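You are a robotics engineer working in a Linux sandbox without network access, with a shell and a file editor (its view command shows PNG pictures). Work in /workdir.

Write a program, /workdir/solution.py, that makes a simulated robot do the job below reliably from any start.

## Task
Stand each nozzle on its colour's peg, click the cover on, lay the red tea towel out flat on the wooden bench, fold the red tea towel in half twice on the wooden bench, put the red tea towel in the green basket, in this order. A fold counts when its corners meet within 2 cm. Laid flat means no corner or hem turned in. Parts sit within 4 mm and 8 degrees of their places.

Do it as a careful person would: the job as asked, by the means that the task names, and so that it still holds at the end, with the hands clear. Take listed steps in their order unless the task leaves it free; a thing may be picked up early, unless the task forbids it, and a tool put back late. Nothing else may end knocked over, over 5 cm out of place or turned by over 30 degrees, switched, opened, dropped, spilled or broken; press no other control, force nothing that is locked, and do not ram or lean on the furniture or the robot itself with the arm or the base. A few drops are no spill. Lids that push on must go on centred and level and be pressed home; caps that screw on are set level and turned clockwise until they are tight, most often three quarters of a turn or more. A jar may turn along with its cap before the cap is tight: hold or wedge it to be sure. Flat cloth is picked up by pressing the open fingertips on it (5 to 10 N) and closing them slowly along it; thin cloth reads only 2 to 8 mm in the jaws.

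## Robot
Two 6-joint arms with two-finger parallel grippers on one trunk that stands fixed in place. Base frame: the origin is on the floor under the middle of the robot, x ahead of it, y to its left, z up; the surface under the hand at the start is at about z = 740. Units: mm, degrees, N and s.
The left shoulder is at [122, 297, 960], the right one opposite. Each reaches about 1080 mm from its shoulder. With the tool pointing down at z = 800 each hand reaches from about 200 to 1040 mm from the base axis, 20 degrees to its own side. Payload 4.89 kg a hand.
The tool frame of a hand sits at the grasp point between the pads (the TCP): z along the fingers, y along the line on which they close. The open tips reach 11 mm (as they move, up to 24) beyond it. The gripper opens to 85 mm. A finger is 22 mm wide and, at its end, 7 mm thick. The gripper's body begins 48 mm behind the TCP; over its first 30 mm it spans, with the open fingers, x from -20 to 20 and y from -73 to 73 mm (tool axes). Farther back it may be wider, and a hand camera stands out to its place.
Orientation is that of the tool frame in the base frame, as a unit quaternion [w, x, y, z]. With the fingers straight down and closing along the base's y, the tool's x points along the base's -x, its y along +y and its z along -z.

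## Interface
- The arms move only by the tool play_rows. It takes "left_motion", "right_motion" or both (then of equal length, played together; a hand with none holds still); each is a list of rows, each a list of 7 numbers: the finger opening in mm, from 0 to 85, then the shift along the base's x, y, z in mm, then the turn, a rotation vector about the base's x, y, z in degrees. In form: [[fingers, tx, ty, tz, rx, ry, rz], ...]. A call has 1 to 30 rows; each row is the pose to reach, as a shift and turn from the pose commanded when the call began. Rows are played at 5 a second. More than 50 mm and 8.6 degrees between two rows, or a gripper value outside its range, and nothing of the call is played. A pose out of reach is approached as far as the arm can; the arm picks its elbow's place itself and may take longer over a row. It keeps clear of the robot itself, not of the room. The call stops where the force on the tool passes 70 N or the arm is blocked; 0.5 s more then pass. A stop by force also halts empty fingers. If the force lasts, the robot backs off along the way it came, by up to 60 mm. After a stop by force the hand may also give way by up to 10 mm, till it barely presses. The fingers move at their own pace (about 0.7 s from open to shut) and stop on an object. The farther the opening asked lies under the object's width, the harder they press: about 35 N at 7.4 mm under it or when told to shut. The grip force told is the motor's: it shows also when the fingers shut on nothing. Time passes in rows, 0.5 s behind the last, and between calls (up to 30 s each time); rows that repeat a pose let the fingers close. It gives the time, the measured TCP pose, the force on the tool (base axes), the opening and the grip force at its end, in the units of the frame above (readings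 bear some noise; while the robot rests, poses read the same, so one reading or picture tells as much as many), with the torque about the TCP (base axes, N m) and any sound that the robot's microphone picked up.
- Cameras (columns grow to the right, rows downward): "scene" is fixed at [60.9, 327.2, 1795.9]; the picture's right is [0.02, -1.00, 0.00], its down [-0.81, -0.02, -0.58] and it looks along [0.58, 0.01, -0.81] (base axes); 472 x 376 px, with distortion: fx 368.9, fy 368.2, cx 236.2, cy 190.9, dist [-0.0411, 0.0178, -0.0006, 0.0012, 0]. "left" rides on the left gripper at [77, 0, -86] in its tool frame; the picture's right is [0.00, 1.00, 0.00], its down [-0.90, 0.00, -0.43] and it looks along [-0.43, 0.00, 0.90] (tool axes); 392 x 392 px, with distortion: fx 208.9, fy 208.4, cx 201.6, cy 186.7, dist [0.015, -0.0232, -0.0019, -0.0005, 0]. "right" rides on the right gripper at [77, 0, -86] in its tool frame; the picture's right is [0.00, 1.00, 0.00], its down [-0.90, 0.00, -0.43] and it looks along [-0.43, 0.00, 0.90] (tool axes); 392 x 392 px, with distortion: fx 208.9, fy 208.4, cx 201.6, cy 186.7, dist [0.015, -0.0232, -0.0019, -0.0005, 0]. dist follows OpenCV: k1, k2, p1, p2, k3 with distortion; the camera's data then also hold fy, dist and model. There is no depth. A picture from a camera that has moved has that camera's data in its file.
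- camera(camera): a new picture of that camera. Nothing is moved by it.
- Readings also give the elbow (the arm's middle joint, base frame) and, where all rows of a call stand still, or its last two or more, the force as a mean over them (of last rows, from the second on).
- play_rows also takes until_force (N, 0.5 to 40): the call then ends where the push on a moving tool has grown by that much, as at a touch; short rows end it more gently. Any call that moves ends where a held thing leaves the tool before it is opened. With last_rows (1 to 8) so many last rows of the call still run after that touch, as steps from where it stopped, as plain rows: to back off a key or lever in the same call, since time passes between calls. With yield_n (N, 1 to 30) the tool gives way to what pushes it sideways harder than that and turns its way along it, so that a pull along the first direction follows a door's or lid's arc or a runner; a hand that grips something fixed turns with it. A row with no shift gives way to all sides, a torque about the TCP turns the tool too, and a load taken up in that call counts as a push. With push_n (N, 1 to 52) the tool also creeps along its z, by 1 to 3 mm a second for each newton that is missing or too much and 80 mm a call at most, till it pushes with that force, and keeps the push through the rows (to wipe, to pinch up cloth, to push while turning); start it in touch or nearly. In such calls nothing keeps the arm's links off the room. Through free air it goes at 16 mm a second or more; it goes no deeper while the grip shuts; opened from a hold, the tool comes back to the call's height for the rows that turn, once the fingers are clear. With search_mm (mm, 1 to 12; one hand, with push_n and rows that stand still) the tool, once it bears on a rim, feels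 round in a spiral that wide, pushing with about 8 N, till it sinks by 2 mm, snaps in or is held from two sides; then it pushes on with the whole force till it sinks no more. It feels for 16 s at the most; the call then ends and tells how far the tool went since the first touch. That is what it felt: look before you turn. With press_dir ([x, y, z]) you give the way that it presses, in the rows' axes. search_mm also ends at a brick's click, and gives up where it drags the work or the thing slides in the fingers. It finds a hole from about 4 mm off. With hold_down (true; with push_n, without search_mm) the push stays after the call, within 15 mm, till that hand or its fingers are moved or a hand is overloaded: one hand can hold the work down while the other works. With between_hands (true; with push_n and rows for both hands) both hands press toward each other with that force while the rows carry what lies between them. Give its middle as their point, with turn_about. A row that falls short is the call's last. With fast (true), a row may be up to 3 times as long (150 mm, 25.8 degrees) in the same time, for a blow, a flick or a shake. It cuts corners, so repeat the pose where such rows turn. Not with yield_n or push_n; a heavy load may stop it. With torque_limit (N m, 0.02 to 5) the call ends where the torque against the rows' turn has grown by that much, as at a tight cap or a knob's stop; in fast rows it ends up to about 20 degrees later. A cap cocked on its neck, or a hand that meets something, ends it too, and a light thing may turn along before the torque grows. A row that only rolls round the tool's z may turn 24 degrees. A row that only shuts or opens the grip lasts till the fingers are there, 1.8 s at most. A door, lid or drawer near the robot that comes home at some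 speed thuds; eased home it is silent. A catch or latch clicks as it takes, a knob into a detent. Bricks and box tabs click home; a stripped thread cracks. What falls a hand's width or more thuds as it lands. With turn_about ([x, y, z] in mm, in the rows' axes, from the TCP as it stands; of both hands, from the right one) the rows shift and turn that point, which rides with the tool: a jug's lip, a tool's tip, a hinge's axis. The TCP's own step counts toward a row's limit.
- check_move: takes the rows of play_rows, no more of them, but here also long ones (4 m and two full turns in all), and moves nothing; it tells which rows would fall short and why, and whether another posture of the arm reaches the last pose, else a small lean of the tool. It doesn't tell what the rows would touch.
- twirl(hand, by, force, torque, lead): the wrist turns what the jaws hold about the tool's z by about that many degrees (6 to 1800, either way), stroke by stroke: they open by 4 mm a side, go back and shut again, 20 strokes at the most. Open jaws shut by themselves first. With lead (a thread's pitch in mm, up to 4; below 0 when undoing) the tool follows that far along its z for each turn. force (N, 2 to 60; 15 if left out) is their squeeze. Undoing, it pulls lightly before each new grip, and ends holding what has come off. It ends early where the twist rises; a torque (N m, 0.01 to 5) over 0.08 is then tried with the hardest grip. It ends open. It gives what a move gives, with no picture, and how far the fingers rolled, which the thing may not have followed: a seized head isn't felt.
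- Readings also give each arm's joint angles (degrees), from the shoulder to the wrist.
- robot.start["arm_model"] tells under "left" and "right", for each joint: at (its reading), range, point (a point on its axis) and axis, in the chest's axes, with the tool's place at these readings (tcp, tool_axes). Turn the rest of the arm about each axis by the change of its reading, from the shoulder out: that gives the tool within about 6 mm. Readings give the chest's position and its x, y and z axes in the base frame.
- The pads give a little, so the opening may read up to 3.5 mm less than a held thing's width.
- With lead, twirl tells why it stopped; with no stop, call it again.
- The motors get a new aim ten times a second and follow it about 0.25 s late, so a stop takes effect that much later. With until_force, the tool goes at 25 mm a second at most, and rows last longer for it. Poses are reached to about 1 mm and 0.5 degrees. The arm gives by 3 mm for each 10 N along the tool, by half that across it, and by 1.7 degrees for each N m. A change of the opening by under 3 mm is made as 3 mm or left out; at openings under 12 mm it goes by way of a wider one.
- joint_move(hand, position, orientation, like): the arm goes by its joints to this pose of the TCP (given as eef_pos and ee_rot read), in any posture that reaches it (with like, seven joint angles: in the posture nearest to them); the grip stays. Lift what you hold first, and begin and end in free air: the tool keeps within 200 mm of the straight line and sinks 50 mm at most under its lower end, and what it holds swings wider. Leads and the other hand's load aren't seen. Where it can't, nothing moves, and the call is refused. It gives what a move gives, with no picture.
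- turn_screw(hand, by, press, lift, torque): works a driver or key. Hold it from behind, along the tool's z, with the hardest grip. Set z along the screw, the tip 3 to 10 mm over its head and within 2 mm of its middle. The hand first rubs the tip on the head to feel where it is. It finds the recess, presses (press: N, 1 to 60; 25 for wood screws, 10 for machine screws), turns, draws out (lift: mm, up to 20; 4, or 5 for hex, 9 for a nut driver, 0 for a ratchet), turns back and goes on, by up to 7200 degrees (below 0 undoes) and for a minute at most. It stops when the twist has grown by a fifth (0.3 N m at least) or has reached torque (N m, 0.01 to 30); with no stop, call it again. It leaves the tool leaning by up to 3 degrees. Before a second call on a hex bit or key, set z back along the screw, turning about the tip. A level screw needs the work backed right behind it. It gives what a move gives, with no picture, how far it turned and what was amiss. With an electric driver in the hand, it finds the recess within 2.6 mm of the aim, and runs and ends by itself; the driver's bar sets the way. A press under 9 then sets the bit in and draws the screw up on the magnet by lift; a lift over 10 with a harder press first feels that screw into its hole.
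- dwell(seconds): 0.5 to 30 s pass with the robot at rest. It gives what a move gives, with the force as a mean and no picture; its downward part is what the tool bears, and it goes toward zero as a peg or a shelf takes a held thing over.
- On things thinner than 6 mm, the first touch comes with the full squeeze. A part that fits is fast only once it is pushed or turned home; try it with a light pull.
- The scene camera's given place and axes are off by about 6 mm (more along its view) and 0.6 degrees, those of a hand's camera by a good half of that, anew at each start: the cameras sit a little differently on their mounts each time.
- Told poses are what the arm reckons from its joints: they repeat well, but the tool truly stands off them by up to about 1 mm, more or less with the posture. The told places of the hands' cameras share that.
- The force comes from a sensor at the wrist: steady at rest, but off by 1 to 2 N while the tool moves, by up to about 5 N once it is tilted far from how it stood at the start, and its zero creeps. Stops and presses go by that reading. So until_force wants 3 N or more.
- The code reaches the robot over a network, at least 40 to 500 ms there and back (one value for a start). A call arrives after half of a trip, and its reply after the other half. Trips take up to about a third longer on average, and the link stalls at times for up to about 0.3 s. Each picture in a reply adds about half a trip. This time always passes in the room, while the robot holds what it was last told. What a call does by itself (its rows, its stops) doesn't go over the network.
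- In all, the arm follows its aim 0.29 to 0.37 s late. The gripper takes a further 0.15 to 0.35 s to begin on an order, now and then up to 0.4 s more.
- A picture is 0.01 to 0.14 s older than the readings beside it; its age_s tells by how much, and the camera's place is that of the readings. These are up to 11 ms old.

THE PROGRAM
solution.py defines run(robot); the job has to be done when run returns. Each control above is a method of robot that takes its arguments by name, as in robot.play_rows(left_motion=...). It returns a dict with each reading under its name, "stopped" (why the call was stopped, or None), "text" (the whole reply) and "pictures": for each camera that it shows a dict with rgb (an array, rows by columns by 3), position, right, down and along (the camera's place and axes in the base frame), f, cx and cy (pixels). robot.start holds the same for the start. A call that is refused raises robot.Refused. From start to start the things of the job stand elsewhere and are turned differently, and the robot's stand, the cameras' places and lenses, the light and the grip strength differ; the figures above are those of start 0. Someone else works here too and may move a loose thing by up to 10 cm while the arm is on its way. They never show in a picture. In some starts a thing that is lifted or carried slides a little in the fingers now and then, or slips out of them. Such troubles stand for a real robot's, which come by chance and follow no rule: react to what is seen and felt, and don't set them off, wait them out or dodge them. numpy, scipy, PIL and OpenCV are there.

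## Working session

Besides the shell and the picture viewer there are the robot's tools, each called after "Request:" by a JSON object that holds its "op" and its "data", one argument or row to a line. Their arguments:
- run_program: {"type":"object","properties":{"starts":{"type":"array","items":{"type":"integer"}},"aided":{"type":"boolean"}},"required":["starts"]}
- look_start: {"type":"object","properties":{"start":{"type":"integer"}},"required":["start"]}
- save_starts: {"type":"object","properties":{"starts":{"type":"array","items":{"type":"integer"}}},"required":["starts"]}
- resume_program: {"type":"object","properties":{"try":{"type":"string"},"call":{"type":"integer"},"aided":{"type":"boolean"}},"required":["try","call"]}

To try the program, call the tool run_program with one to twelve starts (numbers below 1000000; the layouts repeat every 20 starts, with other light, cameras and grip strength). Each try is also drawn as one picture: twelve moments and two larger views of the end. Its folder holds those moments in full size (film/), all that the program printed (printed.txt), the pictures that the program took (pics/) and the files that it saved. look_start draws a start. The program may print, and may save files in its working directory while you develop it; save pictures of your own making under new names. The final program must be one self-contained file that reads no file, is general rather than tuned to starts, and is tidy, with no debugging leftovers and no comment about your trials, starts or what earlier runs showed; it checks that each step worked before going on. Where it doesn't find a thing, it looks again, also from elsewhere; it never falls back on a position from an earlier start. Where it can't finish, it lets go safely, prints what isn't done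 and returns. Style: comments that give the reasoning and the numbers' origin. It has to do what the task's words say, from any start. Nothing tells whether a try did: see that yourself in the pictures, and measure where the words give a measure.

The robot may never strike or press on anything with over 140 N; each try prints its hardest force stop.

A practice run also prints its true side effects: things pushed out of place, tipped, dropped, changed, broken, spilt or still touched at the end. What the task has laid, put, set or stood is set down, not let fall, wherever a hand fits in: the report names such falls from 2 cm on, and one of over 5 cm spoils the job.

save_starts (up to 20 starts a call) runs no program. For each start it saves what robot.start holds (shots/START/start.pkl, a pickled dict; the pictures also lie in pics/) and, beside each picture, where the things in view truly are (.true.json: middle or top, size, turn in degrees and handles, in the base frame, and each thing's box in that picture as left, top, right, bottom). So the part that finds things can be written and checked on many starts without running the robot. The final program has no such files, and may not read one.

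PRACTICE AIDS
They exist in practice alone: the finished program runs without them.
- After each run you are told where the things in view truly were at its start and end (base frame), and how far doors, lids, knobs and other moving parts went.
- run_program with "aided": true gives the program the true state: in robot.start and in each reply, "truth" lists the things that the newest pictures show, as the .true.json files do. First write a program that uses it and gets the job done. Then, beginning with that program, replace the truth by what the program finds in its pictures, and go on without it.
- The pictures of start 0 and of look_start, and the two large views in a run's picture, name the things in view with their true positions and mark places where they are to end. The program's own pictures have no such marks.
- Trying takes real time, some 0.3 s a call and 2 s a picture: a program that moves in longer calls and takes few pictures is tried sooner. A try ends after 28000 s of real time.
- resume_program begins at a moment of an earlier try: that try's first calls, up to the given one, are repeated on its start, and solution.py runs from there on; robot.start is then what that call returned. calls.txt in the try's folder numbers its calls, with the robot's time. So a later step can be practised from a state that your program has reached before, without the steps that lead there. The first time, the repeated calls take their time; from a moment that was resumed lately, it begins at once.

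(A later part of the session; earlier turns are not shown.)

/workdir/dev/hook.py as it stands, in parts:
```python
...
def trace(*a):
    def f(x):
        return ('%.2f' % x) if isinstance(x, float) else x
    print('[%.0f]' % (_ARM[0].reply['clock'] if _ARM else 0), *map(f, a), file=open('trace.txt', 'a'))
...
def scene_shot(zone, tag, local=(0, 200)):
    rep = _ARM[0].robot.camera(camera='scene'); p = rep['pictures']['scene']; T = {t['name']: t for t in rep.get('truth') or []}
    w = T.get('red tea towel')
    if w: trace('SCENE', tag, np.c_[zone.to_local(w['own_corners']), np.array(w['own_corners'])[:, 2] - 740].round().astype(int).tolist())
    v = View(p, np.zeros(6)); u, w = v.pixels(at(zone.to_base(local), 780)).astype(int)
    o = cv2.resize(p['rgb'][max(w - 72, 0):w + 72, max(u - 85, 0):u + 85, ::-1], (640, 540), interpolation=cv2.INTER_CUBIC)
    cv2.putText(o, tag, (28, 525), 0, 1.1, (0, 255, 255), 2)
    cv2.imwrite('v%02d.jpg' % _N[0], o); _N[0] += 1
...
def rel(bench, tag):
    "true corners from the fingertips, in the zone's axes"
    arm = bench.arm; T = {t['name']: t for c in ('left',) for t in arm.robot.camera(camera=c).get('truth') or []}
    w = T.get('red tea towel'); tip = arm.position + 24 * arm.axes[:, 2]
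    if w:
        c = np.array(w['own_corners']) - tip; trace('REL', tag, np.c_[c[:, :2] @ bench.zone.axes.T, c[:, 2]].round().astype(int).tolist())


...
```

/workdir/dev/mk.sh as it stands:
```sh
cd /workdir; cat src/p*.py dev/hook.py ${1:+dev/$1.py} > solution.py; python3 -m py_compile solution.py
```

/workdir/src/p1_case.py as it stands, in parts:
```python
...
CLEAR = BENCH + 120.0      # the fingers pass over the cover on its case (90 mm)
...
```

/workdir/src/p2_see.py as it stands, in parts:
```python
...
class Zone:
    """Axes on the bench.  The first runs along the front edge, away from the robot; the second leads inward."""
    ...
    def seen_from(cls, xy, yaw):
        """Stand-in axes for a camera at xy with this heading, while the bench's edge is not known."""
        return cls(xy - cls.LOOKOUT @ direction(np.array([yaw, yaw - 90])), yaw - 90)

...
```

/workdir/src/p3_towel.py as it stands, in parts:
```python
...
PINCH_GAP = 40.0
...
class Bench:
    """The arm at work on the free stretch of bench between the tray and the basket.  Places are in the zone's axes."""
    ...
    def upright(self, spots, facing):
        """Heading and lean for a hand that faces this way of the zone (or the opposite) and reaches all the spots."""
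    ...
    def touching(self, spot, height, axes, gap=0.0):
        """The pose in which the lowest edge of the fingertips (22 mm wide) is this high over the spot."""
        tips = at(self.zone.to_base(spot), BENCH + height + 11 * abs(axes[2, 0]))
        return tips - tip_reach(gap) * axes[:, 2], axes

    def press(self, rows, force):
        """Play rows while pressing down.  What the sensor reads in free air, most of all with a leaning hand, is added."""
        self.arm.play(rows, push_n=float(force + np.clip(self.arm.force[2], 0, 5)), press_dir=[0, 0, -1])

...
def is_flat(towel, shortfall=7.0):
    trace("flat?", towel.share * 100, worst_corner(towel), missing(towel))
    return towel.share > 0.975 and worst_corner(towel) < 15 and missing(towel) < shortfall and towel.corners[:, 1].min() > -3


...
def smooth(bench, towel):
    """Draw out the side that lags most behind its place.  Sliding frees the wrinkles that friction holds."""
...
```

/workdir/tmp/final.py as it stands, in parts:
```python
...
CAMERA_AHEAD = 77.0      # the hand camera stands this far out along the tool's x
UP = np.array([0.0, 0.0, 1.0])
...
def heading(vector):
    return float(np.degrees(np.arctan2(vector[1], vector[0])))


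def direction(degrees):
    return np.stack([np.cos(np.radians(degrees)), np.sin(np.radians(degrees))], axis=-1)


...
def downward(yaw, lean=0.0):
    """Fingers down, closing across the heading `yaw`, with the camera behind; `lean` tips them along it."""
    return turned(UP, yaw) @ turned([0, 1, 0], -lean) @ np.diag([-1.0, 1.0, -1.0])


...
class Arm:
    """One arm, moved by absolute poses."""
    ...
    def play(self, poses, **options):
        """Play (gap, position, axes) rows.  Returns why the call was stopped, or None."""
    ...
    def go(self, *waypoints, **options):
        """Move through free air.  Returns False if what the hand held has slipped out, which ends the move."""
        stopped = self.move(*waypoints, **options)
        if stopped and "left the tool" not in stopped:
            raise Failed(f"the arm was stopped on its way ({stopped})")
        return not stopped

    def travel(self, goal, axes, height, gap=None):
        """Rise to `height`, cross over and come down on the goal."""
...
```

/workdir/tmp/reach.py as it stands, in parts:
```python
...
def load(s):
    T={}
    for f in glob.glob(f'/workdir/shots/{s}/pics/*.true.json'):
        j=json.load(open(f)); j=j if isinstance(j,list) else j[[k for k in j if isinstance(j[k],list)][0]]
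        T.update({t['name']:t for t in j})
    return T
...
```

```bash
cd /workdir && cat > dev/g30.py <<'EOF'
import json
def from_overview(robot):
    arm = Arm(robot, 'left'); yaw = heading(arm.axes[:, 1]) - 90
    z = Zone.seen_from(arm.position[:2] - CAMERA_AHEAD * direction(yaw), yaw)
    bench = Bench.__new__(Bench); bench.arm = arm; bench.zone = Zone(z.origin, z.inward, -176.0); bench.case = np.array([-261, 277.])
    n = int(os.getcwd().split('/')[-1][:3]); q = json.load(open('/workdir/tmp/queue.json'))
    v = q['v'][(n - q['first']) % len(q['v'])]; trace('VARIANT', v)
    return bench, v

def air_side(bench, towel, sign, v):
    arm = bench.arm; out = sign * towel.crosswise
    spot = towel.centre + (towel.width / 2 - v['inset']) * out + v.get('b', 0) * towel.lengthwise
    axes = downward(*bench.upright([spot], out if v.get('face', 0) == 0 else towel.lengthwise))
    arm.travel(*bench.touching(spot, 8, axes, PINCH_GAP), CLEAR + 20, PINCH_GAP)
    gaps = [PINCH_GAP] * 4 + list(np.arange(PINCH_GAP - 7, 4, -7)) + [0] * 3
    bench.press([(gap, arm.commanded, axes) for gap in gaps], 7)
    arm.go(*[bench.touching(spot - back * out, h, axes) for back, h in v['up']], step=25, rest=4)
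    trace('gap', arm.gap); rel(bench, 'up'); scene_shot(bench.zone, 'up')
    arm.go(*[bench.touching(spot - back * out, h, axes) for back, h in v['down']], step=25, rest=0)
    here, axes = arm.commanded, arm.axes
    arm.play([(PINCH_GAP - 8, here + rise * UP, axes) for rise in (0, 0, 0, 0, 15, 40, 80)])

@guarded
def run(robot):
    bench, v = from_overview(robot)
    towel = bench.towel()
    air_side(bench, towel, v.get('sign', 1), v)
    towel = bench.towel()
    for count in range(5):
        if is_flat(towel): break
        towel = smooth(bench, towel)
    trace('END', is_flat(towel))
EOF
cat > tmp/queue.json <<'EOF'
{"first":165,"v":[
{"inset":35,"up":[[0,20],[20,170]],"down":[[60,70],[110,6]]},
{"inset":35,"up":[[0,20],[0,110]],"down":[[20,50],[70,6]]},
{"inset":45,"face":1,"up":[[0,20],[20,170]],"down":[[60,70],[110,6]]}
]}
EOF
sh dev/mk.sh g30
```

```text
(no output)
```

Request:
{"op": "resume_program", "data": {
  "try": "164_start143",
  "call": 156,
  "aided": true
}}

```text
start 143: the program ran to its end; ended at 392 s after 36 calls; force stops 0; side effects: none; picture: runs/165_start143/film.png
truly, at the start (base frame, mm): red piping nozzle middle [477.0, 197.0, 766.0], turned -135.0 degrees; orange piping nozzle middle [368.0, 222.0, 766.0], turned -135.0 degrees; yellow piping nozzle middle [544.0, 130.0, 766.0], turned -135.0 degrees; green piping nozzle middle [410.0, 264.0, 766.0], turned -135.0 degrees; blue piping nozzle middle [502.0, 88.0, 766.0], turned -135.0 degrees; purple piping nozzle middle [435.0, 155.0, 766.0], turned -135.0 degrees; case cover middle [504.0, 334.0, 784.0], turned -135.0 degrees; red tea towel middle [741.0, 460.0, 759.0], its own corners [[838.0, 461.0, 741.0], [822.0, 387.0, 741.0], [622.0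, 502.0, 741.0], [749.0, 606.0, 741.0]], 26% lying open; wooden bench top [890.0, 327.0, 740.0], turned -135.0 degrees; towel basket top [1032.0, 706.0, 744.0], turned -139.0 degrees; nozzle leaflet middle [855.0, -64.0, 873.0], turned -138.0 degrees; nozzle case middle [614.0, 224.0, 765.0], turned -135.0 degrees; nozzle tray middle [511.0, 231.0, 746.0], turned -135.0 degrees
truly, at the end (base frame, mm): red piping nozzle middle [591.0, 192.0, 782.0], turned 113.0 degrees; orange piping nozzle middle [629.0, 183.0, 782.0], turned -142.0 degrees; yellow piping nozzle middle [656.0, 210.0, 782.0], turned -96.0 degrees; green piping nozzle middle [646.0, 248.0, 782.0], turned 152.0 degrees; blue piping nozzle middle [608.0, 257.0, 782.0], turned -97.0 degrees; purple piping nozzle middle [581.0, 229.0, 782.0], turned -36.0 degrees; case cover middle [618.0, 220.0, 793.0], turned -103.0 degrees; red tea towel middle [816.0, 398.0, 748.0], its own corners [[993.0, 379.0, 741.0], [836.0, 203.0, 741.0], [641.0, 414.0, 745.0], [793.0, 580.0, 741.0]], 51% lying open; wooden bench top [890.0, 327.0, 740.0], turned -135.0 degrees; towel basket top [1032.0, 706.0, 744.0], turned -139.0 degrees; nozzle case middle [618.0, 220.0, 765.0], turned -134.0 degrees
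```

```bash
cd /workdir; cat runs/165_start143/trace.txt | cut -c1-230; cat > dev/vs.py <<'EOF'
import sys,glob,cv2,numpy as np
rows=[]
for r in sys.argv[1:]:
    fs=sorted(glob.glob('runs/%s_start*/v*.jpg'%r))[:10]
    ims=[cv2.resize(cv2.imread(f),(400,338),interpolation=cv2.INTER_AREA) for f in fs]
    while len(ims)%4: ims.append(ims[0]*0)
    rows+=[np.hstack(ims[i:i+4]) for i in range(0,len(ims),4)]
cv2.imwrite('/tmp/a.jpg',np.vstack(rows))
EOF
python3 dev/vs.py 165
```

```text
[298] VARIANT {'inset': 35, 'up': [[0, 20], [20, 170]], 'down': [[60, 70], [110, 6]]}
[300] TOWEL 0 run [[118, 452], [-137, 446], [-139, 14], [122, 15]] [1, 1, 5, 1] 0.92 16 seen 0.933 446 277 [[-146, 13], [130, 13], [127, 451], [-144, 446]]
[310] gap 2.00
[310] REL up [[50, 72, -163], [-147, 157, -168], [-144, -146, -164], [59, -45, -168]]
[310] SCENE up [[123, 303, 6], [-74, 388, 1], [-70, 86, 5], [132, 187, 1]]
[319] TOWEL 2 run [[123, 295], [-75, 385], [-70, 83], [135, 196]] [1, 1, 3, 1] 0.43 47 seen 0.438 305 226 [[-76, 83], [112, 126], [138, 299], [-80, 384]]
[319] flat? 43.84 153.70 256.06
[319] lags [ 92.5  20.5 101.5  67.5]
[327] slide [ 12.7 299.5] [  0. 404.] 21.21 0.00 None [-0.7  2.   5.4] [ 0.4  0.9 -6.1]
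[332] TOWEL 3 smooth [[131, 424], [-106, 457], [-72, 155], [134, 203]] [1, 1, 6, 1] 0.48 48 seen 0.483 337 245 [[-78, 154], [105, 161], [130, 435], [-110, 457]]
[332] flat? 48.33 116.77 156.23
[332] lags [145.4  28.4  -3.   52.1]
[342] slide [ 11.6 202.4] [ 0. 51.] -2.38 0.00 None [ 1.4 -0.9  3.6] [ 1.4  0.3 -5.7]
[348] TOWEL 4 smooth [[103, 285], [-107, 316], [-84, 8], [142, 85]] [3, 1, 4, 1] 0.48 46 seen 0.493 335 243 [[-90, 5], [112, 38], [121, 287], [-112, 316]]
[348] flat? 49.28 112.27 182.27
[348] lags [  9.7  29.3 141.4  44.7]
[357] slide [ -1.3 256.9] [  0. 404.] 7.12 0.00 None [-0.6  1.8  4.4] [ 0.7  1.1 -5.8]
[363] TOWEL 5 smooth [[127, 432], [-110, 449], [-86, 151], [123, 165]] [1, 1, 5, 1] 0.49 47 seen 0.502 350 250 [[-93, 149], [129, 163], [136, 434], [-112, 453]]
[363] flat? 50.18 92.40 159.93
[363] lags [144.   13.4  -0.5  43.5]
[373] slide [ 15.7 200.9] [ 0. 51.] -3.47 0.00 None [ 1.5 -1.5  5.7] [ 2.3 -0.3 -5.1]
[378] TOWEL 6 smooth [[117, 311], [-100, 327], [-105, 45], [123, 24]] [1, 1, 4, 1] 0.50 42 seen 0.503 356 238 [[-110, 41], [126, 20], [132, 312], [-103, 328]]
[378] flat? 50.33 83.64 143.85
[378] lags [ 18.5  16.9 123.   39.5]
[387] slide [ 11.  275.1] [  0. 404.] 4.02 0.00 None [-0.9  1.4  5.5] [ 0.2  0.8 -5.9]
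[392] TOWEL 7 smooth [[122, 435], [-114, 447], [-101, 160], [124, 152]] [1, 1, 5, 1] 0.51 41 seen 0.515 358 248 [[-107, 158], [127, 149], [131, 437], [-116, 450]]
[392] flat? 51.51 84.55 142.97
[392] END False
```

View /tmp/a.jpg

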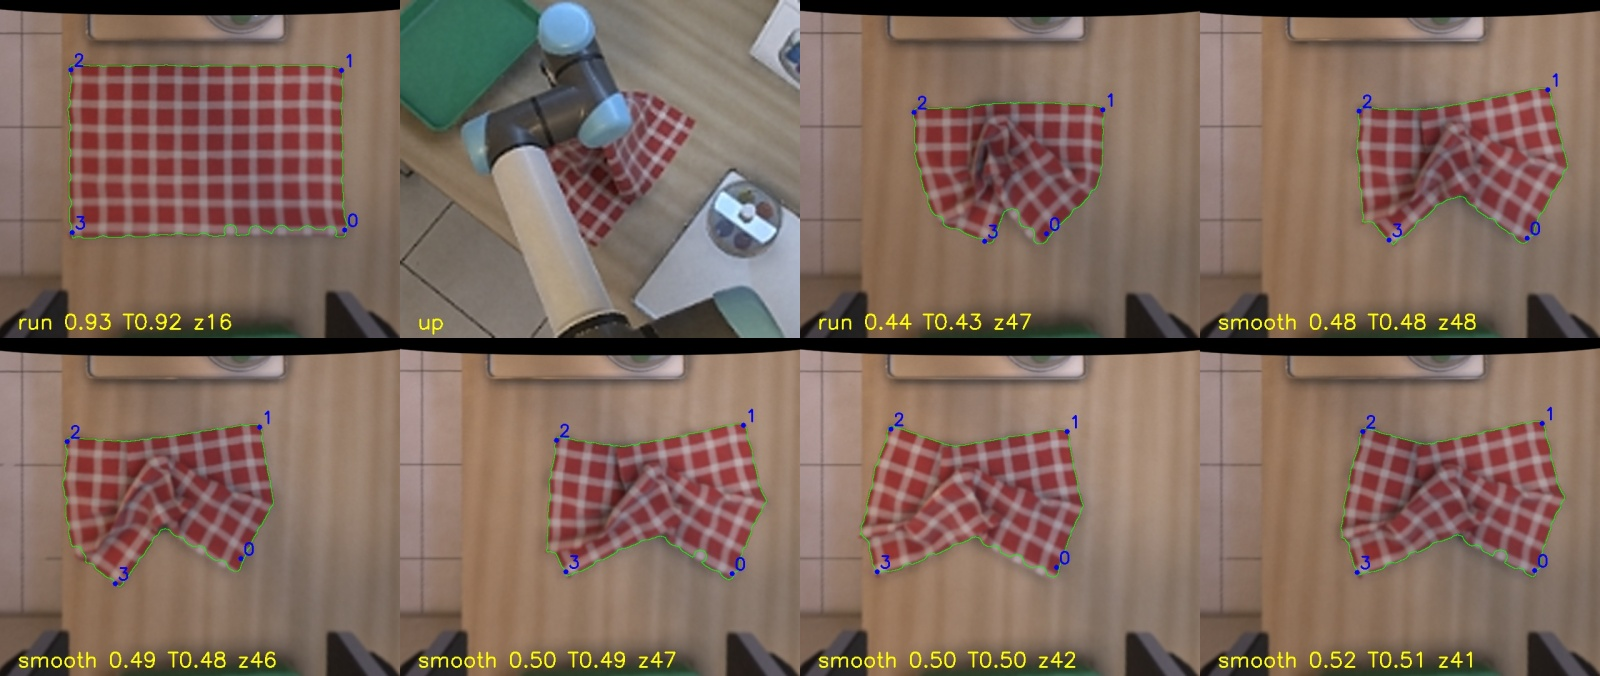

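```bash
cd /workdir && python3 dev/final.py && cmp solution.py old/v164/solution.py && echo same
```

```text
long lines [] 1604 lines
same
```

Request:
{"op": "run_program", "data": {
  "starts": [146,147,148,149,150,152,153,154,155,156,157,171],
  "aided": false
}}

```text
start 146: the program ran to its end; ended at 514 s after 262 calls; force stops 0; side effects: none; picture: runs/166_start146/film.png
truly, at the start (base frame, mm): red piping nozzle middle [477.0, 197.0, 766.0], turned -135.0 degrees; orange piping nozzle middle [368.0, 222.0, 766.0], turned -135.0 degrees; yellow piping nozzle middle [544.0, 130.0, 766.0], turned -135.0 degrees; green piping nozzle middle [410.0, 264.0, 766.0], turned -135.0 degrees; blue piping nozzle middle [502.0, 88.0, 766.0], turned -135.0 degrees; purple piping nozzle middle [435.0, 155.0, 766.0], turned -135.0 degrees; case cover middle [504.0, 334.0, 784.0], turned -135.0 degrees; red tea towel middle [741.0, 460.0, 759.0], its own corners [[838.0, 461.0, 741.0], [822.0, 387.0, 741.0], [622.0, 502.0, 741.0], [749.0, 606.0, 741.0]], 26% lying open; wooden bench top [890.0, 327.0, 740.0], turned -135.0 degrees; towel basket top [938.0, 671.0, 744.0], turned -139.0 degrees; nozzle leaflet middle [866.0, -12.0, 873.0], turned -133.0 degrees; nozzle case middle [614.0, 224.0, 765.0], turned -135.0 degrees; nozzle tray middle [511.0, 231.0, 746.0], turned -135.0 degrees
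truly, at the end (base frame, mm): red piping nozzle middle [591.0, 198.0, 782.0], turned 106.0 degrees; orange piping nozzle middle [628.0, 187.0, 782.0], turned -135.0 degrees; yellow piping nozzle middle [655.0, 214.0, 782.0], turned -93.0 degrees; green piping nozzle middle [646.0, 252.0, 782.0], turned 147.0 degrees; blue piping nozzle middle [609.0, 263.0, 782.0], turned -98.0 degrees; purple piping nozzle middle [581.0, 236.0, 782.0], turned -37.0 degrees; case cover middle [618.0, 225.0, 793.0], turned -103.0 degrees; red tea towel middle [937.0, 683.0, 748.0], its own corners [[813.0, 709.0, 745.0], [813.0, 706.0, 746.0], [812.0, 707.0, 749.0], [818.0, 704.0, 759.0]], 26% lying open; wooden bench top [890.0, 327.0, 740.0], turned -135.0 degrees; towel basket top [948.0, 680.0, 744.0], turned -139.0 degrees; green basket middle [948.0, 680.0, 760.0], turned -139.0 degrees
Done.

start 147: the program ran to its end; ended at 571 s after 291 calls; force stops 0; side effects: none; picture: runs/166_start147/film.png
truly, at the start (base frame, mm): red piping nozzle middle [477.0, 197.0, 766.0], turned -135.0 degrees; orange piping nozzle middle [368.0, 222.0, 766.0], turned -135.0 degrees; yellow piping nozzle middle [544.0, 130.0, 766.0], turned -135.0 degrees; green piping nozzle middle [410.0, 264.0, 766.0], turned -135.0 degrees; blue piping nozzle middle [502.0, 88.0, 766.0], turned -135.0 degrees; purple piping nozzle middle [435.0, 155.0, 766.0], turned -135.0 degrees; case cover middle [504.0, 334.0, 784.0], turned -135.0 degrees; red tea towel middle [741.0, 460.0, 759.0], its own corners [[838.0, 461.0, 741.0], [822.0, 387.0, 741.0], [622.0, 502.0, 741.0], [749.0, 606.0, 741.0]], 26% lying open; wooden bench top [890.0, 327.0, 740.0], turned -135.0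 degrees; towel basket top [1022.0, 699.0, 744.0], turned -125.0 degrees; nozzle leaflet middle [813.0, -76.0, 873.0], turned -140.0 degrees; nozzle case middle [614.0, 224.0, 765.0], turned -135.0 degrees; nozzle tray middle [511.0, 231.0, 746.0], turned -135.0 degrees
truly, at the end (base frame, mm): red piping nozzle middle [590.0, 201.0, 782.0], turned 113.0 degrees; orange piping nozzle middle [629.0, 190.0, 782.0], turned -109.0 degrees; yellow piping nozzle middle [655.0, 218.0, 782.0], turned -72.0 degrees; green piping nozzle middle [645.0, 255.0, 782.0], turned 150.0 degrees; blue piping nozzle middle [609.0, 266.0, 782.0], turned -97.0 degrees; purple piping nozzle middle [580.0, 239.0, 782.0], turned -37.0 degrees; case cover middle [618.0, 228.0, 793.0], turned -103.0 degrees; red tea towel middle [1001.0, 701.0, 751.0], its own corners [[880.0, 689.0, 748.0], [883.0, 684.0, 749.0], [877.0, 691.0, 750.0], [882.0, 688.0, 758.0]], 24% lying open; wooden bench top [890.0, 327.0, 740.0], turned -135.0 degrees; towel basket top [1022.0, 699.0, 744.0], turned -125.0 degrees; green basket middle [1022.0, 699.0, 760.0], turned -125.0 degrees
Done.

start 148: the program ran to its end; ended at 612 s after 286 calls; force stops 0; side effects: none; picture: runs/166_start148/film.png
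truly, at the start (base frame, mm): red piping nozzle middle [477.0, 197.0, 766.0], turned -135.0 degrees; orange piping nozzle middle [368.0, 222.0, 766.0], turned -135.0 degrees; yellow piping nozzle middle [544.0, 130.0, 766.0], turned -135.0 degrees; green piping nozzle middle [410.0, 264.0, 766.0], turned -135.0 degrees; blue piping nozzle middle [502.0, 88.0, 766.0], turned -135.0 degrees; purple piping nozzle middle [435.0, 155.0, 766.0], turned -135.0 degrees; case cover middle [504.0, 334.0, 784.0], turned -135.0 degrees; red tea towel middle [741.0, 460.0, 759.0], its own corners [[838.0, 461.0, 741.0], [822.0, 387.0, 741.0], [622.0, 502.0, 741.0], [749.0, 606.0, 741.0]], 26% lying open; wooden bench top [890.0, 327.0, 740.0], turned -135.0 degrees; towel basket top [940.0, 684.0, 744.0], turned -127.0 degrees; nozzle case middle [614.0, 224.0, 765.0], turned -135.0 degrees; nozzle tray middle [511.0, 231.0, 746.0], turned -135.0 degrees; nozzle leaflet middle [889.0, -61.0, 873.0], turned -137.0 degrees
truly, at the end (base frame, mm): red piping nozzle middle [592.0, 195.0, 782.0], turned 110.0 degrees; orange piping nozzle middle [630.0, 186.0, 782.0], turned -143.0 degrees; yellow piping nozzle middle [656.0, 214.0, 782.0], turned -97.0 degrees; green piping nozzle middle [647.0, 250.0, 782.0], turned 150.0 degrees; blue piping nozzle middle [609.0, 260.0, 782.0], turned -97.0 degrees; purple piping nozzle middle [581.0, 234.0, 782.0], turned -38.0 degrees; case cover middle [619.0, 223.0, 793.0], turned -103.0 degrees; red tea towel middle [925.0, 683.0, 748.0], its own corners [[798.0, 686.0, 745.0], [798.0, 679.0, 747.0], [796.0, 684.0, 752.0], [805.0, 679.0, 758.0]], 26% lying open; wooden bench top [890.0, 327.0, 740.0], turned -135.0 degrees; towel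 basket top [940.0, 684.0, 744.0], turned -127.0 degrees; green basket middle [940.0, 684.0, 760.0], turned -127.0 degrees
Done.

start 149: the program ran to its end; ended at 536 s after 275 calls; force stops 0; side effects: none; picture: runs/166_start149/film.png
truly, at the start (base frame, mm): red piping nozzle middle [477.0, 197.0, 766.0], turned -135.0 degrees; orange piping nozzle middle [368.0, 222.0, 766.0], turned -135.0 degrees; yellow piping nozzle middle [544.0, 130.0, 766.0], turned -135.0 degrees; green piping nozzle middle [410.0, 264.0, 766.0], turned -135.0 degrees; blue piping nozzle middle [502.0, 88.0, 766.0], turned -135.0 degrees; purple piping nozzle middle [435.0, 155.0, 766.0], turned -135.0 degrees; case cover middle [504.0, 334.0, 784.0], turned -135.0 degrees; red tea towel middle [741.0, 460.0, 759.0], its own corners [[838.0, 461.0, 741.0], [822.0, 387.0, 741.0], [622.0, 502.0, 741.0], [749.0, 606.0, 741.0]], 26% lying open; wooden bench top [890.0, 327.0, 740.0], turned -135.0 degrees; towel basket top [987.0, 697.0, 744.0], turned -111.0 degrees; nozzle case middle [614.0, 224.0, 765.0], turned -135.0 degrees; nozzle leaflet middle [840.0, -81.0, 873.0], turned -138.0 degrees; nozzle tray middle [511.0, 231.0, 746.0], turned -135.0 degrees
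truly, at the end (base frame, mm): red piping nozzle middle [588.0, 195.0, 782.0], turned 107.0 degrees; orange piping nozzle middle [626.0, 185.0, 782.0], turned 178.0 degrees; yellow piping nozzle middle [653.0, 213.0, 782.0], turned -98.0 degrees; green piping nozzle middle [643.0, 249.0, 782.0], turned 157.0 degrees; blue piping nozzle middle [606.0, 260.0, 782.0], turned -97.0 degrees; purple piping nozzle middle [579.0, 234.0, 782.0], turned -39.0 degrees; case cover middle [615.0, 223.0, 793.0], turned -98.0 degrees; red tea towel middle [974.0, 685.0, 750.0], its own corners [[852.0, 653.0, 745.0], [854.0, 650.0, 746.0], [850.0, 651.0, 750.0], [858.0, 650.0, 756.0]], 25% lying open; wooden bench top [890.0, 327.0, 740.0], turned -135.0 degrees; towel basket top [987.0, 697.0, 744.0], turned -111.0 degrees; green basket middle [987.0, 697.0, 760.0], turned -111.0 degrees
Done.

start 150: the program ran to its end; ended at 602 s after 303 calls; force stops 0; side effects: none; picture: runs/166_start150/film.png
truly, at the start (base frame, mm): red piping nozzle middle [477.0, 197.0, 766.0], turned -135.0 degrees; orange piping nozzle middle [368.0, 222.0, 766.0], turned -135.0 degrees; yellow piping nozzle middle [544.0, 130.0, 766.0], turned -135.0 degrees; green piping nozzle middle [410.0, 264.0, 766.0], turned -135.0 degrees; blue piping nozzle middle [502.0, 88.0, 766.0], turned -135.0 degrees; purple piping nozzle middle [435.0, 155.0, 766.0], turned -135.0 degrees; case cover middle [504.0, 334.0, 784.0], turned -135.0 degrees; red tea towel middle [741.0, 460.0, 759.0], its own corners [[838.0, 461.0, 741.0], [822.0, 387.0, 741.0], [622.0, 502.0, 741.0], [749.0, 606.0, 741.0]], 26% lying open; wooden bench top [890.0, 327.0, 740.0], turned -135.0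 degrees; towel basket top [1013.0, 692.0, 744.0], turned -152.0 degrees; nozzle leaflet middle [800.0, -91.0, 873.0], turned -127.0 degrees; nozzle tray middle [511.0, 231.0, 746.0], turned -135.0 degrees; nozzle case middle [614.0, 224.0, 765.0], turned -135.0 degrees
truly, at the end (base frame, mm): red piping nozzle middle [592.0, 193.0, 782.0], turned 113.0 degrees; orange piping nozzle middle [629.0, 184.0, 782.0], turned 173.0 degrees; yellow piping nozzle middle [656.0, 212.0, 782.0], turned -96.0 degrees; green piping nozzle middle [645.0, 249.0, 782.0], turned 150.0 degrees; blue piping nozzle middle [608.0, 258.0, 782.0], turned -96.0 degrees; purple piping nozzle middle [580.0, 230.0, 782.0], turned -37.0 degrees; case cover middle [618.0, 221.0, 793.0], turned -103.0 degrees; red tea towel middle [994.0, 688.0, 748.0], its own corners [[878.0, 744.0, 745.0], [876.0, 741.0, 746.0], [883.0, 747.0, 751.0], [888.0, 741.0, 760.0]], 27% lying open; wooden bench top [890.0, 327.0, 740.0], turned -135.0 degrees; towel basket top [1006.0, 685.0, 744.0], turned -152.0 degrees; green basket middle [1006.0, 685.0, 760.0], turned -152.0 degrees
truly, parts that move: door lever turns from 0 (shut) to 40 (open) degrees: -0 at the start, -0 to -0 on the way, -0 at the end
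Done.

start 152: the program ran to its end; ended at 627 s after 306 calls; force stops 0; side effects: none; picture: runs/166_start152/film.png
truly, at the start (base frame, mm): red piping nozzle middle [477.0, 197.0, 766.0], turned -135.0 degrees; orange piping nozzle middle [368.0, 222.0, 766.0], turned -135.0 degrees; yellow piping nozzle middle [544.0, 130.0, 766.0], turned -135.0 degrees; green piping nozzle middle [410.0, 264.0, 766.0], turned -135.0 degrees; blue piping nozzle middle [502.0, 88.0, 766.0], turned -135.0 degrees; purple piping nozzle middle [435.0, 155.0, 766.0], turned -135.0 degrees; case cover middle [504.0, 334.0, 784.0], turned -135.0 degrees; red tea towel middle [741.0, 460.0, 759.0], its own corners [[838.0, 461.0, 741.0], [822.0, 387.0, 741.0], [622.0, 502.0, 741.0], [749.0, 606.0, 741.0]], 26% lying open; wooden bench top [890.0, 327.0, 740.0], turned -135.0 degrees; towel basket top [997.0, 671.0, 744.0], turned -123.0 degrees; nozzle tray middle [511.0, 231.0, 746.0], turned -135.0 degrees; nozzle case middle [614.0, 224.0, 765.0], turned -135.0 degrees; nozzle leaflet middle [838.0, -126.0, 873.0], turned -134.0 degrees
truly, at the end (base frame, mm): red piping nozzle middle [594.0, 190.0, 782.0], turned 112.0 degrees; orange piping nozzle middle [632.0, 180.0, 782.0], turned -141.0 degrees; yellow piping nozzle middle [658.0, 208.0, 782.0], turned -96.0 degrees; green piping nozzle middle [647.0, 245.0, 782.0], turned 152.0 degrees; blue piping nozzle middle [609.0, 255.0, 782.0], turned -96.0 degrees; purple piping nozzle middle [582.0, 227.0, 782.0], turned -36.0 degrees; case cover middle [620.0, 218.0, 793.0], turned -104.0 degrees; red tea towel middle [981.0, 662.0, 750.0], its own corners [[854.0, 669.0, 745.0], [852.0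, 659.0, 747.0], [853.0, 663.0, 753.0], [863.0, 661.0, 758.0]], 25% lying open; wooden bench top [890.0, 327.0, 740.0], turned -135.0 degrees; towel basket top [997.0, 671.0, 744.0], turned -123.0 degrees; green basket middle [997.0, 671.0, 760.0], turned -123.0 degrees
Done.

start 153: the program ran to its end; ended at 583 s after 276 calls; force stops 0; side effects: none; picture: runs/166_start153/film.png
truly, at the start (base frame, mm): red piping nozzle middle [513.0, 303.0, 766.0], turned -135.0 degrees; orange piping nozzle middle [403.0, 328.0, 766.0], turned -135.0 degrees; yellow piping nozzle middle [580.0, 236.0, 766.0], turned -135.0 degrees; green piping nozzle middle [445.0, 371.0, 766.0], turned -135.0 degrees; blue piping nozzle middle [537.0, 194.0, 766.0], turned -135.0 degrees; purple piping nozzle middle [470.0, 261.0, 766.0], turned -135.0 degrees; case cover middle [540.0, 441.0, 784.0], turned -135.0 degrees; red tea towel middle [777.0, 566.0, 759.0], its own corners [[874.0, 567.0, 741.0], [857.0, 493.0, 741.0], [657.0, 608.0, 741.0], [785.0, 712.0, 741.0]], 26% lying open; wooden bench top [925.0, 433.0, 740.0], turned -135.0 degrees; towel basket top [1006.0, 792.0, 744.0], turned -139.0 degrees; nozzle tray middle [547.0, 337.0, 746.0], turned -135.0 degrees; nozzle leaflet middle [853.0, 34.0, 873.0], turned -138.0 degrees; nozzle case middle [650.0, 330.0, 765.0], turned -135.0 degrees
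truly, at the end (base frame, mm): red piping nozzle middle [631.0, 305.0, 782.0], turned 156.0 degrees; orange piping nozzle middle [669.0, 295.0, 782.0], turned -152.0 degrees; yellow piping nozzle middle [696.0, 322.0, 782.0], turned -94.0 degrees; green piping nozzle middle [686.0, 361.0, 782.0], turned 159.0 degrees; blue piping nozzle middle [648.0, 370.0, 782.0], turned -107.0 degrees; purple piping nozzle middle [621.0, 342.0, 782.0], turned -56.0 degrees; case cover middle [658.0, 332.0, 793.0], turned -104.0 degrees; red tea towel middle [970.0, 771.0, 752.0], its own corners [[851.0, 788.0, 747.0], [854.0, 794.0, 747.0], [848.0, 801.0, 749.0], [851.0, 803.0, 756.0]], 25% lying open; wooden bench top [925.0, 433.0, 740.0], turned -135.0 degrees; towel basket top [989.0, 774.0, 744.0], turned -139.0 degrees; green basket middle [989.0, 774.0, 760.0], turned -139.0 degrees
Done.

start 154: the program ran to its end; ended at 575 s after 283 calls; force stops 0; side effects: none; picture: runs/166_start154/film.png
truly, at the start (base frame, mm): red piping nozzle middle [477.0, 197.0, 766.0], turned -135.0 degrees; orange piping nozzle middle [368.0, 222.0, 766.0], turned -135.0 degrees; yellow piping nozzle middle [544.0, 130.0, 766.0], turned -135.0 degrees; green piping nozzle middle [410.0, 264.0, 766.0], turned -135.0 degrees; blue piping nozzle middle [502.0, 88.0, 766.0], turned -135.0 degrees; purple piping nozzle middle [435.0, 155.0, 766.0], turned -135.0 degrees; case cover middle [504.0, 334.0, 784.0], turned -135.0 degrees; red tea towel middle [741.0, 460.0, 759.0], its own corners [[838.0, 461.0, 741.0], [822.0, 387.0, 741.0], [622.0, 502.0, 741.0], [749.0, 606.0, 741.0]], 26% lying open; wooden bench top [890.0, 327.0, 740.0], turned -135.0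 degrees; towel basket top [963.0, 647.0, 744.0], turned -159.0 degrees; nozzle leaflet middle [855.0, -52.0, 873.0], turned -141.0 degrees; nozzle case middle [614.0, 224.0, 765.0], turned -135.0 degrees; nozzle tray middle [511.0, 231.0, 746.0], turned -135.0 degrees
truly, at the end (base frame, mm): red piping nozzle middle [592.0, 195.0, 782.0], turned 107.0 degrees; orange piping nozzle middle [629.0, 185.0, 782.0], turned -144.0 degrees; yellow piping nozzle middle [657.0, 213.0, 782.0], turned -91.0 degrees; green piping nozzle middle [646.0, 251.0, 782.0], turned 150.0 degrees; blue piping nozzle middle [608.0, 260.0, 782.0], turned -97.0 degrees; purple piping nozzle middle [581.0, 232.0, 782.0], turned -39.0 degrees; case cover middle [618.0, 223.0, 793.0], turned -103.0 degrees; red tea towel middle [952.0, 661.0, 749.0], its own corners [[838.0, 714.0, 745.0], [840.0, 711.0, 747.0], [839.0, 715.0, 748.0], [843.0, 709.0, 757.0]], 26% lying open; wooden bench top [890.0, 327.0, 740.0], turned -135.0 degrees; towel basket top [967.0, 651.0, 744.0], turned -159.0 degrees; green basket middle [967.0, 651.0, 760.0], turned -159.0 degrees
Done.

start 155: the program ran to its end; ended at 597 s after 269 calls; force stops 0; side effects: none; picture: runs/166_start155/film.png
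truly, at the start (base frame, mm): red piping nozzle middle [477.0, 197.0, 766.0], turned -135.0 degrees; orange piping nozzle middle [368.0, 222.0, 766.0], turned -135.0 degrees; yellow piping nozzle middle [544.0, 130.0, 766.0], turned -135.0 degrees; green piping nozzle middle [410.0, 264.0, 766.0], turned -135.0 degrees; blue piping nozzle middle [502.0, 88.0, 766.0], turned -135.0 degrees; purple piping nozzle middle [435.0, 155.0, 766.0], turned -135.0 degrees; case cover middle [504.0, 334.0, 784.0], turned -135.0 degrees; red tea towel middle [741.0, 460.0, 759.0], its own corners [[838.0, 461.0, 741.0], [822.0, 387.0, 741.0], [622.0, 502.0, 741.0], [749.0, 606.0, 741.0]], 26% lying open; wooden bench top [890.0, 327.0, 740.0], turned -135.0 degrees; towel basket top [959.0, 657.0, 744.0], turned -140.0 degrees; nozzle leaflet middle [835.0, -117.0, 873.0], turned -133.0 degrees; nozzle tray middle [511.0, 231.0, 746.0], turned -135.0 degrees; nozzle case middle [614.0, 224.0, 765.0], turned -135.0 degrees
truly, at the end (base frame, mm): red piping nozzle middle [592.0, 192.0, 782.0], turned 112.0 degrees; orange piping nozzle middle [630.0, 182.0, 782.0], turned -142.0 degrees; yellow piping nozzle middle [657.0, 211.0, 782.0], turned -97.0 degrees; green piping nozzle middle [646.0, 247.0, 782.0], turned 152.0 degrees; blue piping nozzle middle [609.0, 257.0, 782.0], turned -96.0 degrees; purple piping nozzle middle [582.0, 230.0, 782.0], turned -35.0 degrees; case cover middle [619.0, 220.0, 793.0], turned -103.0 degrees; red tea towel middle [944.0, 651.0, 751.0], its own corners [[822.0, 682.0, 746.0], [826.0, 694.0, 746.0], [823.0, 690.0, 749.0], [827.0, 686.0, 759.0]], 26% lying open; wooden bench top [890.0, 327.0, 740.0], turned -135.0 degrees; towel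 basket top [959.0, 657.0, 744.0], turned -140.0 degrees; green basket middle [959.0, 657.0, 760.0], turned -140.0 degrees
Done.

start 156: the program ran to its end; ended at 639 s after 302 calls; force stops 0; side effects: none; picture: runs/166_start156/film.png
truly, at the start (base frame, mm): red piping nozzle middle [548.0, 268.0, 766.0], turned -135.0 degrees; orange piping nozzle middle [438.0, 293.0, 766.0], turned -135.0 degrees; yellow piping nozzle middle [615.0, 201.0, 766.0], turned -135.0 degrees; green piping nozzle middle [481.0, 335.0, 766.0], turned -135.0 degrees; blue piping nozzle middle [573.0, 158.0, 766.0], turned -135.0 degrees; purple piping nozzle middle [506.0, 226.0, 766.0], turned -135.0 degrees; case cover middle [575.0, 405.0, 784.0], turned -135.0 degrees; red tea towel middle [812.0, 530.0, 759.0], its own corners [[909.0, 532.0, 741.0], [893.0, 458.0, 741.0], [693.0, 573.0, 741.0], [820.0, 677.0, 741.0]], 26% lying open; wooden bench top [960.0, 397.0, 740.0], turned -135.0 degrees; towel basket top [1008.0, 721.0, 744.0], turned -119.0 degrees; nozzle tray middle [582.0, 302.0, 746.0], turned -135.0 degrees; nozzle case middle [685.0, 295.0, 765.0], turned -135.0 degrees; nozzle leaflet middle [919.0, 23.0, 873.0], turned -136.0 degrees
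truly, at the end (base frame, mm): red piping nozzle middle [659.0, 269.0, 782.0], turned 108.0 degrees; orange piping nozzle middle [697.0, 258.0, 782.0], turned -138.0 degrees; yellow piping nozzle middle [724.0, 286.0, 782.0], turned -97.0 degrees; green piping nozzle middle [715.0, 322.0, 782.0], turned 149.0 degrees; blue piping nozzle middle [679.0, 333.0, 782.0], turned -107.0 degrees; purple piping nozzle middle [649.0, 307.0, 782.0], turned -52.0 degrees; case cover middle [687.0, 296.0, 793.0], turned -102.0 degrees; red tea towel middle [993.0, 723.0, 751.0], its own corners [[869.0, 711.0, 745.0], [869.0, 702.0, 747.0], [867.0, 705.0, 752.0], [874.0, 705.0, 759.0]], 25% lying open; wooden bench top [960.0, 397.0, 740.0], turned -135.0 degrees; towel basket top [1012.0, 725.0, 744.0], turned -119.0 degrees; green basket middle [1012.0, 725.0, 760.0], turned -119.0 degrees
Done.

start 157: the program ran to its end; ended at 495 s after 269 calls; force stops 0; side effects: none; picture: runs/166_start157/film.png
truly, at the start (base frame, mm): red piping nozzle middle [477.0, 197.0, 766.0], turned -135.0 degrees; orange piping nozzle middle [368.0, 222.0, 766.0], turned -135.0 degrees; yellow piping nozzle middle [544.0, 130.0, 766.0], turned -135.0 degrees; green piping nozzle middle [410.0, 264.0, 766.0], turned -135.0 degrees; blue piping nozzle middle [502.0, 88.0, 766.0], turned -135.0 degrees; purple piping nozzle middle [435.0, 155.0, 766.0], turned -135.0 degrees; case cover middle [504.0, 334.0, 784.0], turned -135.0 degrees; red tea towel middle [741.0, 460.0, 759.0], its own corners [[838.0, 461.0, 741.0], [822.0, 387.0, 741.0], [622.0, 502.0, 741.0], [749.0, 606.0, 741.0]], 26% lying open; wooden bench top [890.0, 327.0, 740.0], turned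 -135.0 degrees; towel basket top [955.0, 699.0, 744.0], turned -133.0 degrees; nozzle leaflet middle [824.0, -100.0, 873.0], turned -134.0 degrees; nozzle tray middle [511.0, 231.0, 746.0], turned -135.0 degrees; nozzle case middle [614.0, 224.0, 765.0], turned -135.0 degrees
truly, at the end (base frame, mm): red piping nozzle middle [591.0, 194.0, 782.0], turned 112.0 degrees; orange piping nozzle middle [628.0, 183.0, 782.0], turned -142.0 degrees; yellow piping nozzle middle [656.0, 211.0, 782.0], turned -80.0 degrees; green piping nozzle middle [645.0, 249.0, 782.0], turned 150.0 degrees; blue piping nozzle middle [608.0, 259.0, 782.0], turned -97.0 degrees; purple piping nozzle middle [581.0, 231.0, 782.0], turned -45.0 degrees; case cover middle [618.0, 222.0, 793.0], turned -103.0 degrees; red tea towel middle [944.0, 707.0, 748.0], its own corners [[817.0, 713.0, 745.0], [819.0, 710.0, 746.0], [815.0, 712.0, 749.0], [823.0, 710.0, 759.0]], 26% lying open; wooden bench top [890.0, 327.0, 740.0], turned -135.0 degrees; towel basket top [955.0, 699.0, 744.0], turned -133.0 degrees; green basket middle [955.0, 699.0, 760.0], turned -133.0 degrees
Done.

start 171: the program ran to its end; ended at 652 s after 263 calls; force stops 0; side effects: none; picture: runs/166_start171/film.png
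truly, at the start (base frame, mm): red piping nozzle middle [583.0, 233.0, 766.0], turned -135.0 degrees; orange piping nozzle middle [474.0, 257.0, 766.0], turned -135.0 degrees; yellow piping nozzle middle [651.0, 165.0, 766.0], turned -135.0 degrees; green piping nozzle middle [516.0, 300.0, 766.0], turned -135.0 degrees; blue piping nozzle middle [608.0, 123.0, 766.0], turned -135.0 degrees; purple piping nozzle middle [541.0, 190.0, 766.0], turned -135.0 degrees; case cover middle [610.0, 370.0, 784.0], turned -135.0 degrees; red tea towel middle [846.0, 495.0, 759.0], its own corners [[944.0, 497.0, 741.0], [928.0, 422.0, 741.0], [731.0, 543.0, 741.0], [847.0, 643.0, 741.0]], 26% lying open; wooden bench top [996.0, 362.0, 740.0], turned -135.0 degrees; towel basket top [1039.0, 665.0, 744.0], turned -111.0 degrees; nozzle tray middle [617.0, 267.0, 746.0], turned -135.0 degrees; nozzle case middle [721.0, 260.0, 765.0], turned -135.0 degrees
truly, at the end (base frame, mm): red piping nozzle middle [693.0, 234.0, 782.0], turned 106.0 degrees; orange piping nozzle middle [732.0, 224.0, 782.0], turned -138.0 degrees; yellow piping nozzle middle [758.0, 251.0, 782.0], turned -94.0 degrees; green piping nozzle middle [749.0, 287.0, 782.0], turned 150.0 degrees; blue piping nozzle middle [713.0, 299.0, 782.0], turned -104.0 degrees; purple piping nozzle middle [683.0, 272.0, 782.0], turned -48.0 degrees; case cover middle [721.0, 261.0, 793.0], turned -102.0 degrees; red tea towel middle [1026.0, 661.0, 750.0], its own corners [[903.0, 631.0, 745.0], [905.0, 626.0, 746.0], [902.0, 627.0, 749.0], [912.0, 626.0, 758.0]], 24% lying open; wooden bench top [996.0, 362.0, 740.0], turned -135.0 degrees; towel basket top [1043.0, 666.0, 744.0], turned -111.0 degrees; green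 basket middle [1043.0, 666.0, 760.0], turned -111.0 degrees
Done.
```

```bash
cd /workdir && cmp solution.py old/v164/solution.py && cmp solution.py runs/166_start146/solution.py && echo "solution.py = tested build"; cat runs/166_start*/printed.txt | sort | uniq -c; python3 dev/packzoom.py 166; python3 dev/flatm.py 166; python3 - <<'EOF'
import numpy as np
C={146:[[813,709,745],[813,706,746],[812,707,749],[818,704,759]],147:[[880,689,748],[883,684,749],[877,691,750],[882,688,758]],148:[[798,686,745],[798,679,747],[796,684,752],[805,679,758]],149:[[852,653,745],[854,650,746],[850,651,750],[858,650,756]],150:[[878,744,745],[876,741,746],[883,747,751],[888,741,760]],152:[[854,669,745],[852,659,747],[853,663,753],[863,661,758]],153:[[851,788,747],[854,794,747],[848,801,749],[851,803,756]],154:[[838,714,745],[840,711,747],[839,715,748],[843,709,757]],155:[[822,682,746],[826,694,746],[823,690,749],[827,686,759]],156:[[869,711,745],[869,702,747],[867,705,752],[874,705,759]],157:[[817,713,745],[819,710,746],[815,712,749],[823,710,759]],171:[[903,631,745],[905,626,746],[902,627,749],[912,626,758]]}
for k,c in C.items():
    c=np.array(c,float); d=c[:,None]-c[None]
    print(k, 'plane',round(np.linalg.norm(d[...,:2],axis=-1).max(),1), '3D',round(np.linalg.norm(d,axis=-1).max(),1))
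EOF
```

```text
solution.py = tested build
     12 Done.
146 plane 7.1 3D 15.7
147 plane 9.2 3D 10.2
148 plane 10.3 3D 16.3
149 plane 8.1 3D 12.9
150 plane 12.0 3D 18.4
152 plane 12.0 3D 17.7
153 plane 15.0 3D 17.5
154 plane 7.2 3D 13.9
155 plane 12.6 3D 15.3
156 plane 9.0 3D 16.0
157 plane 8.2 3D 15.5
171 plane 10.3 3D 16.6
```

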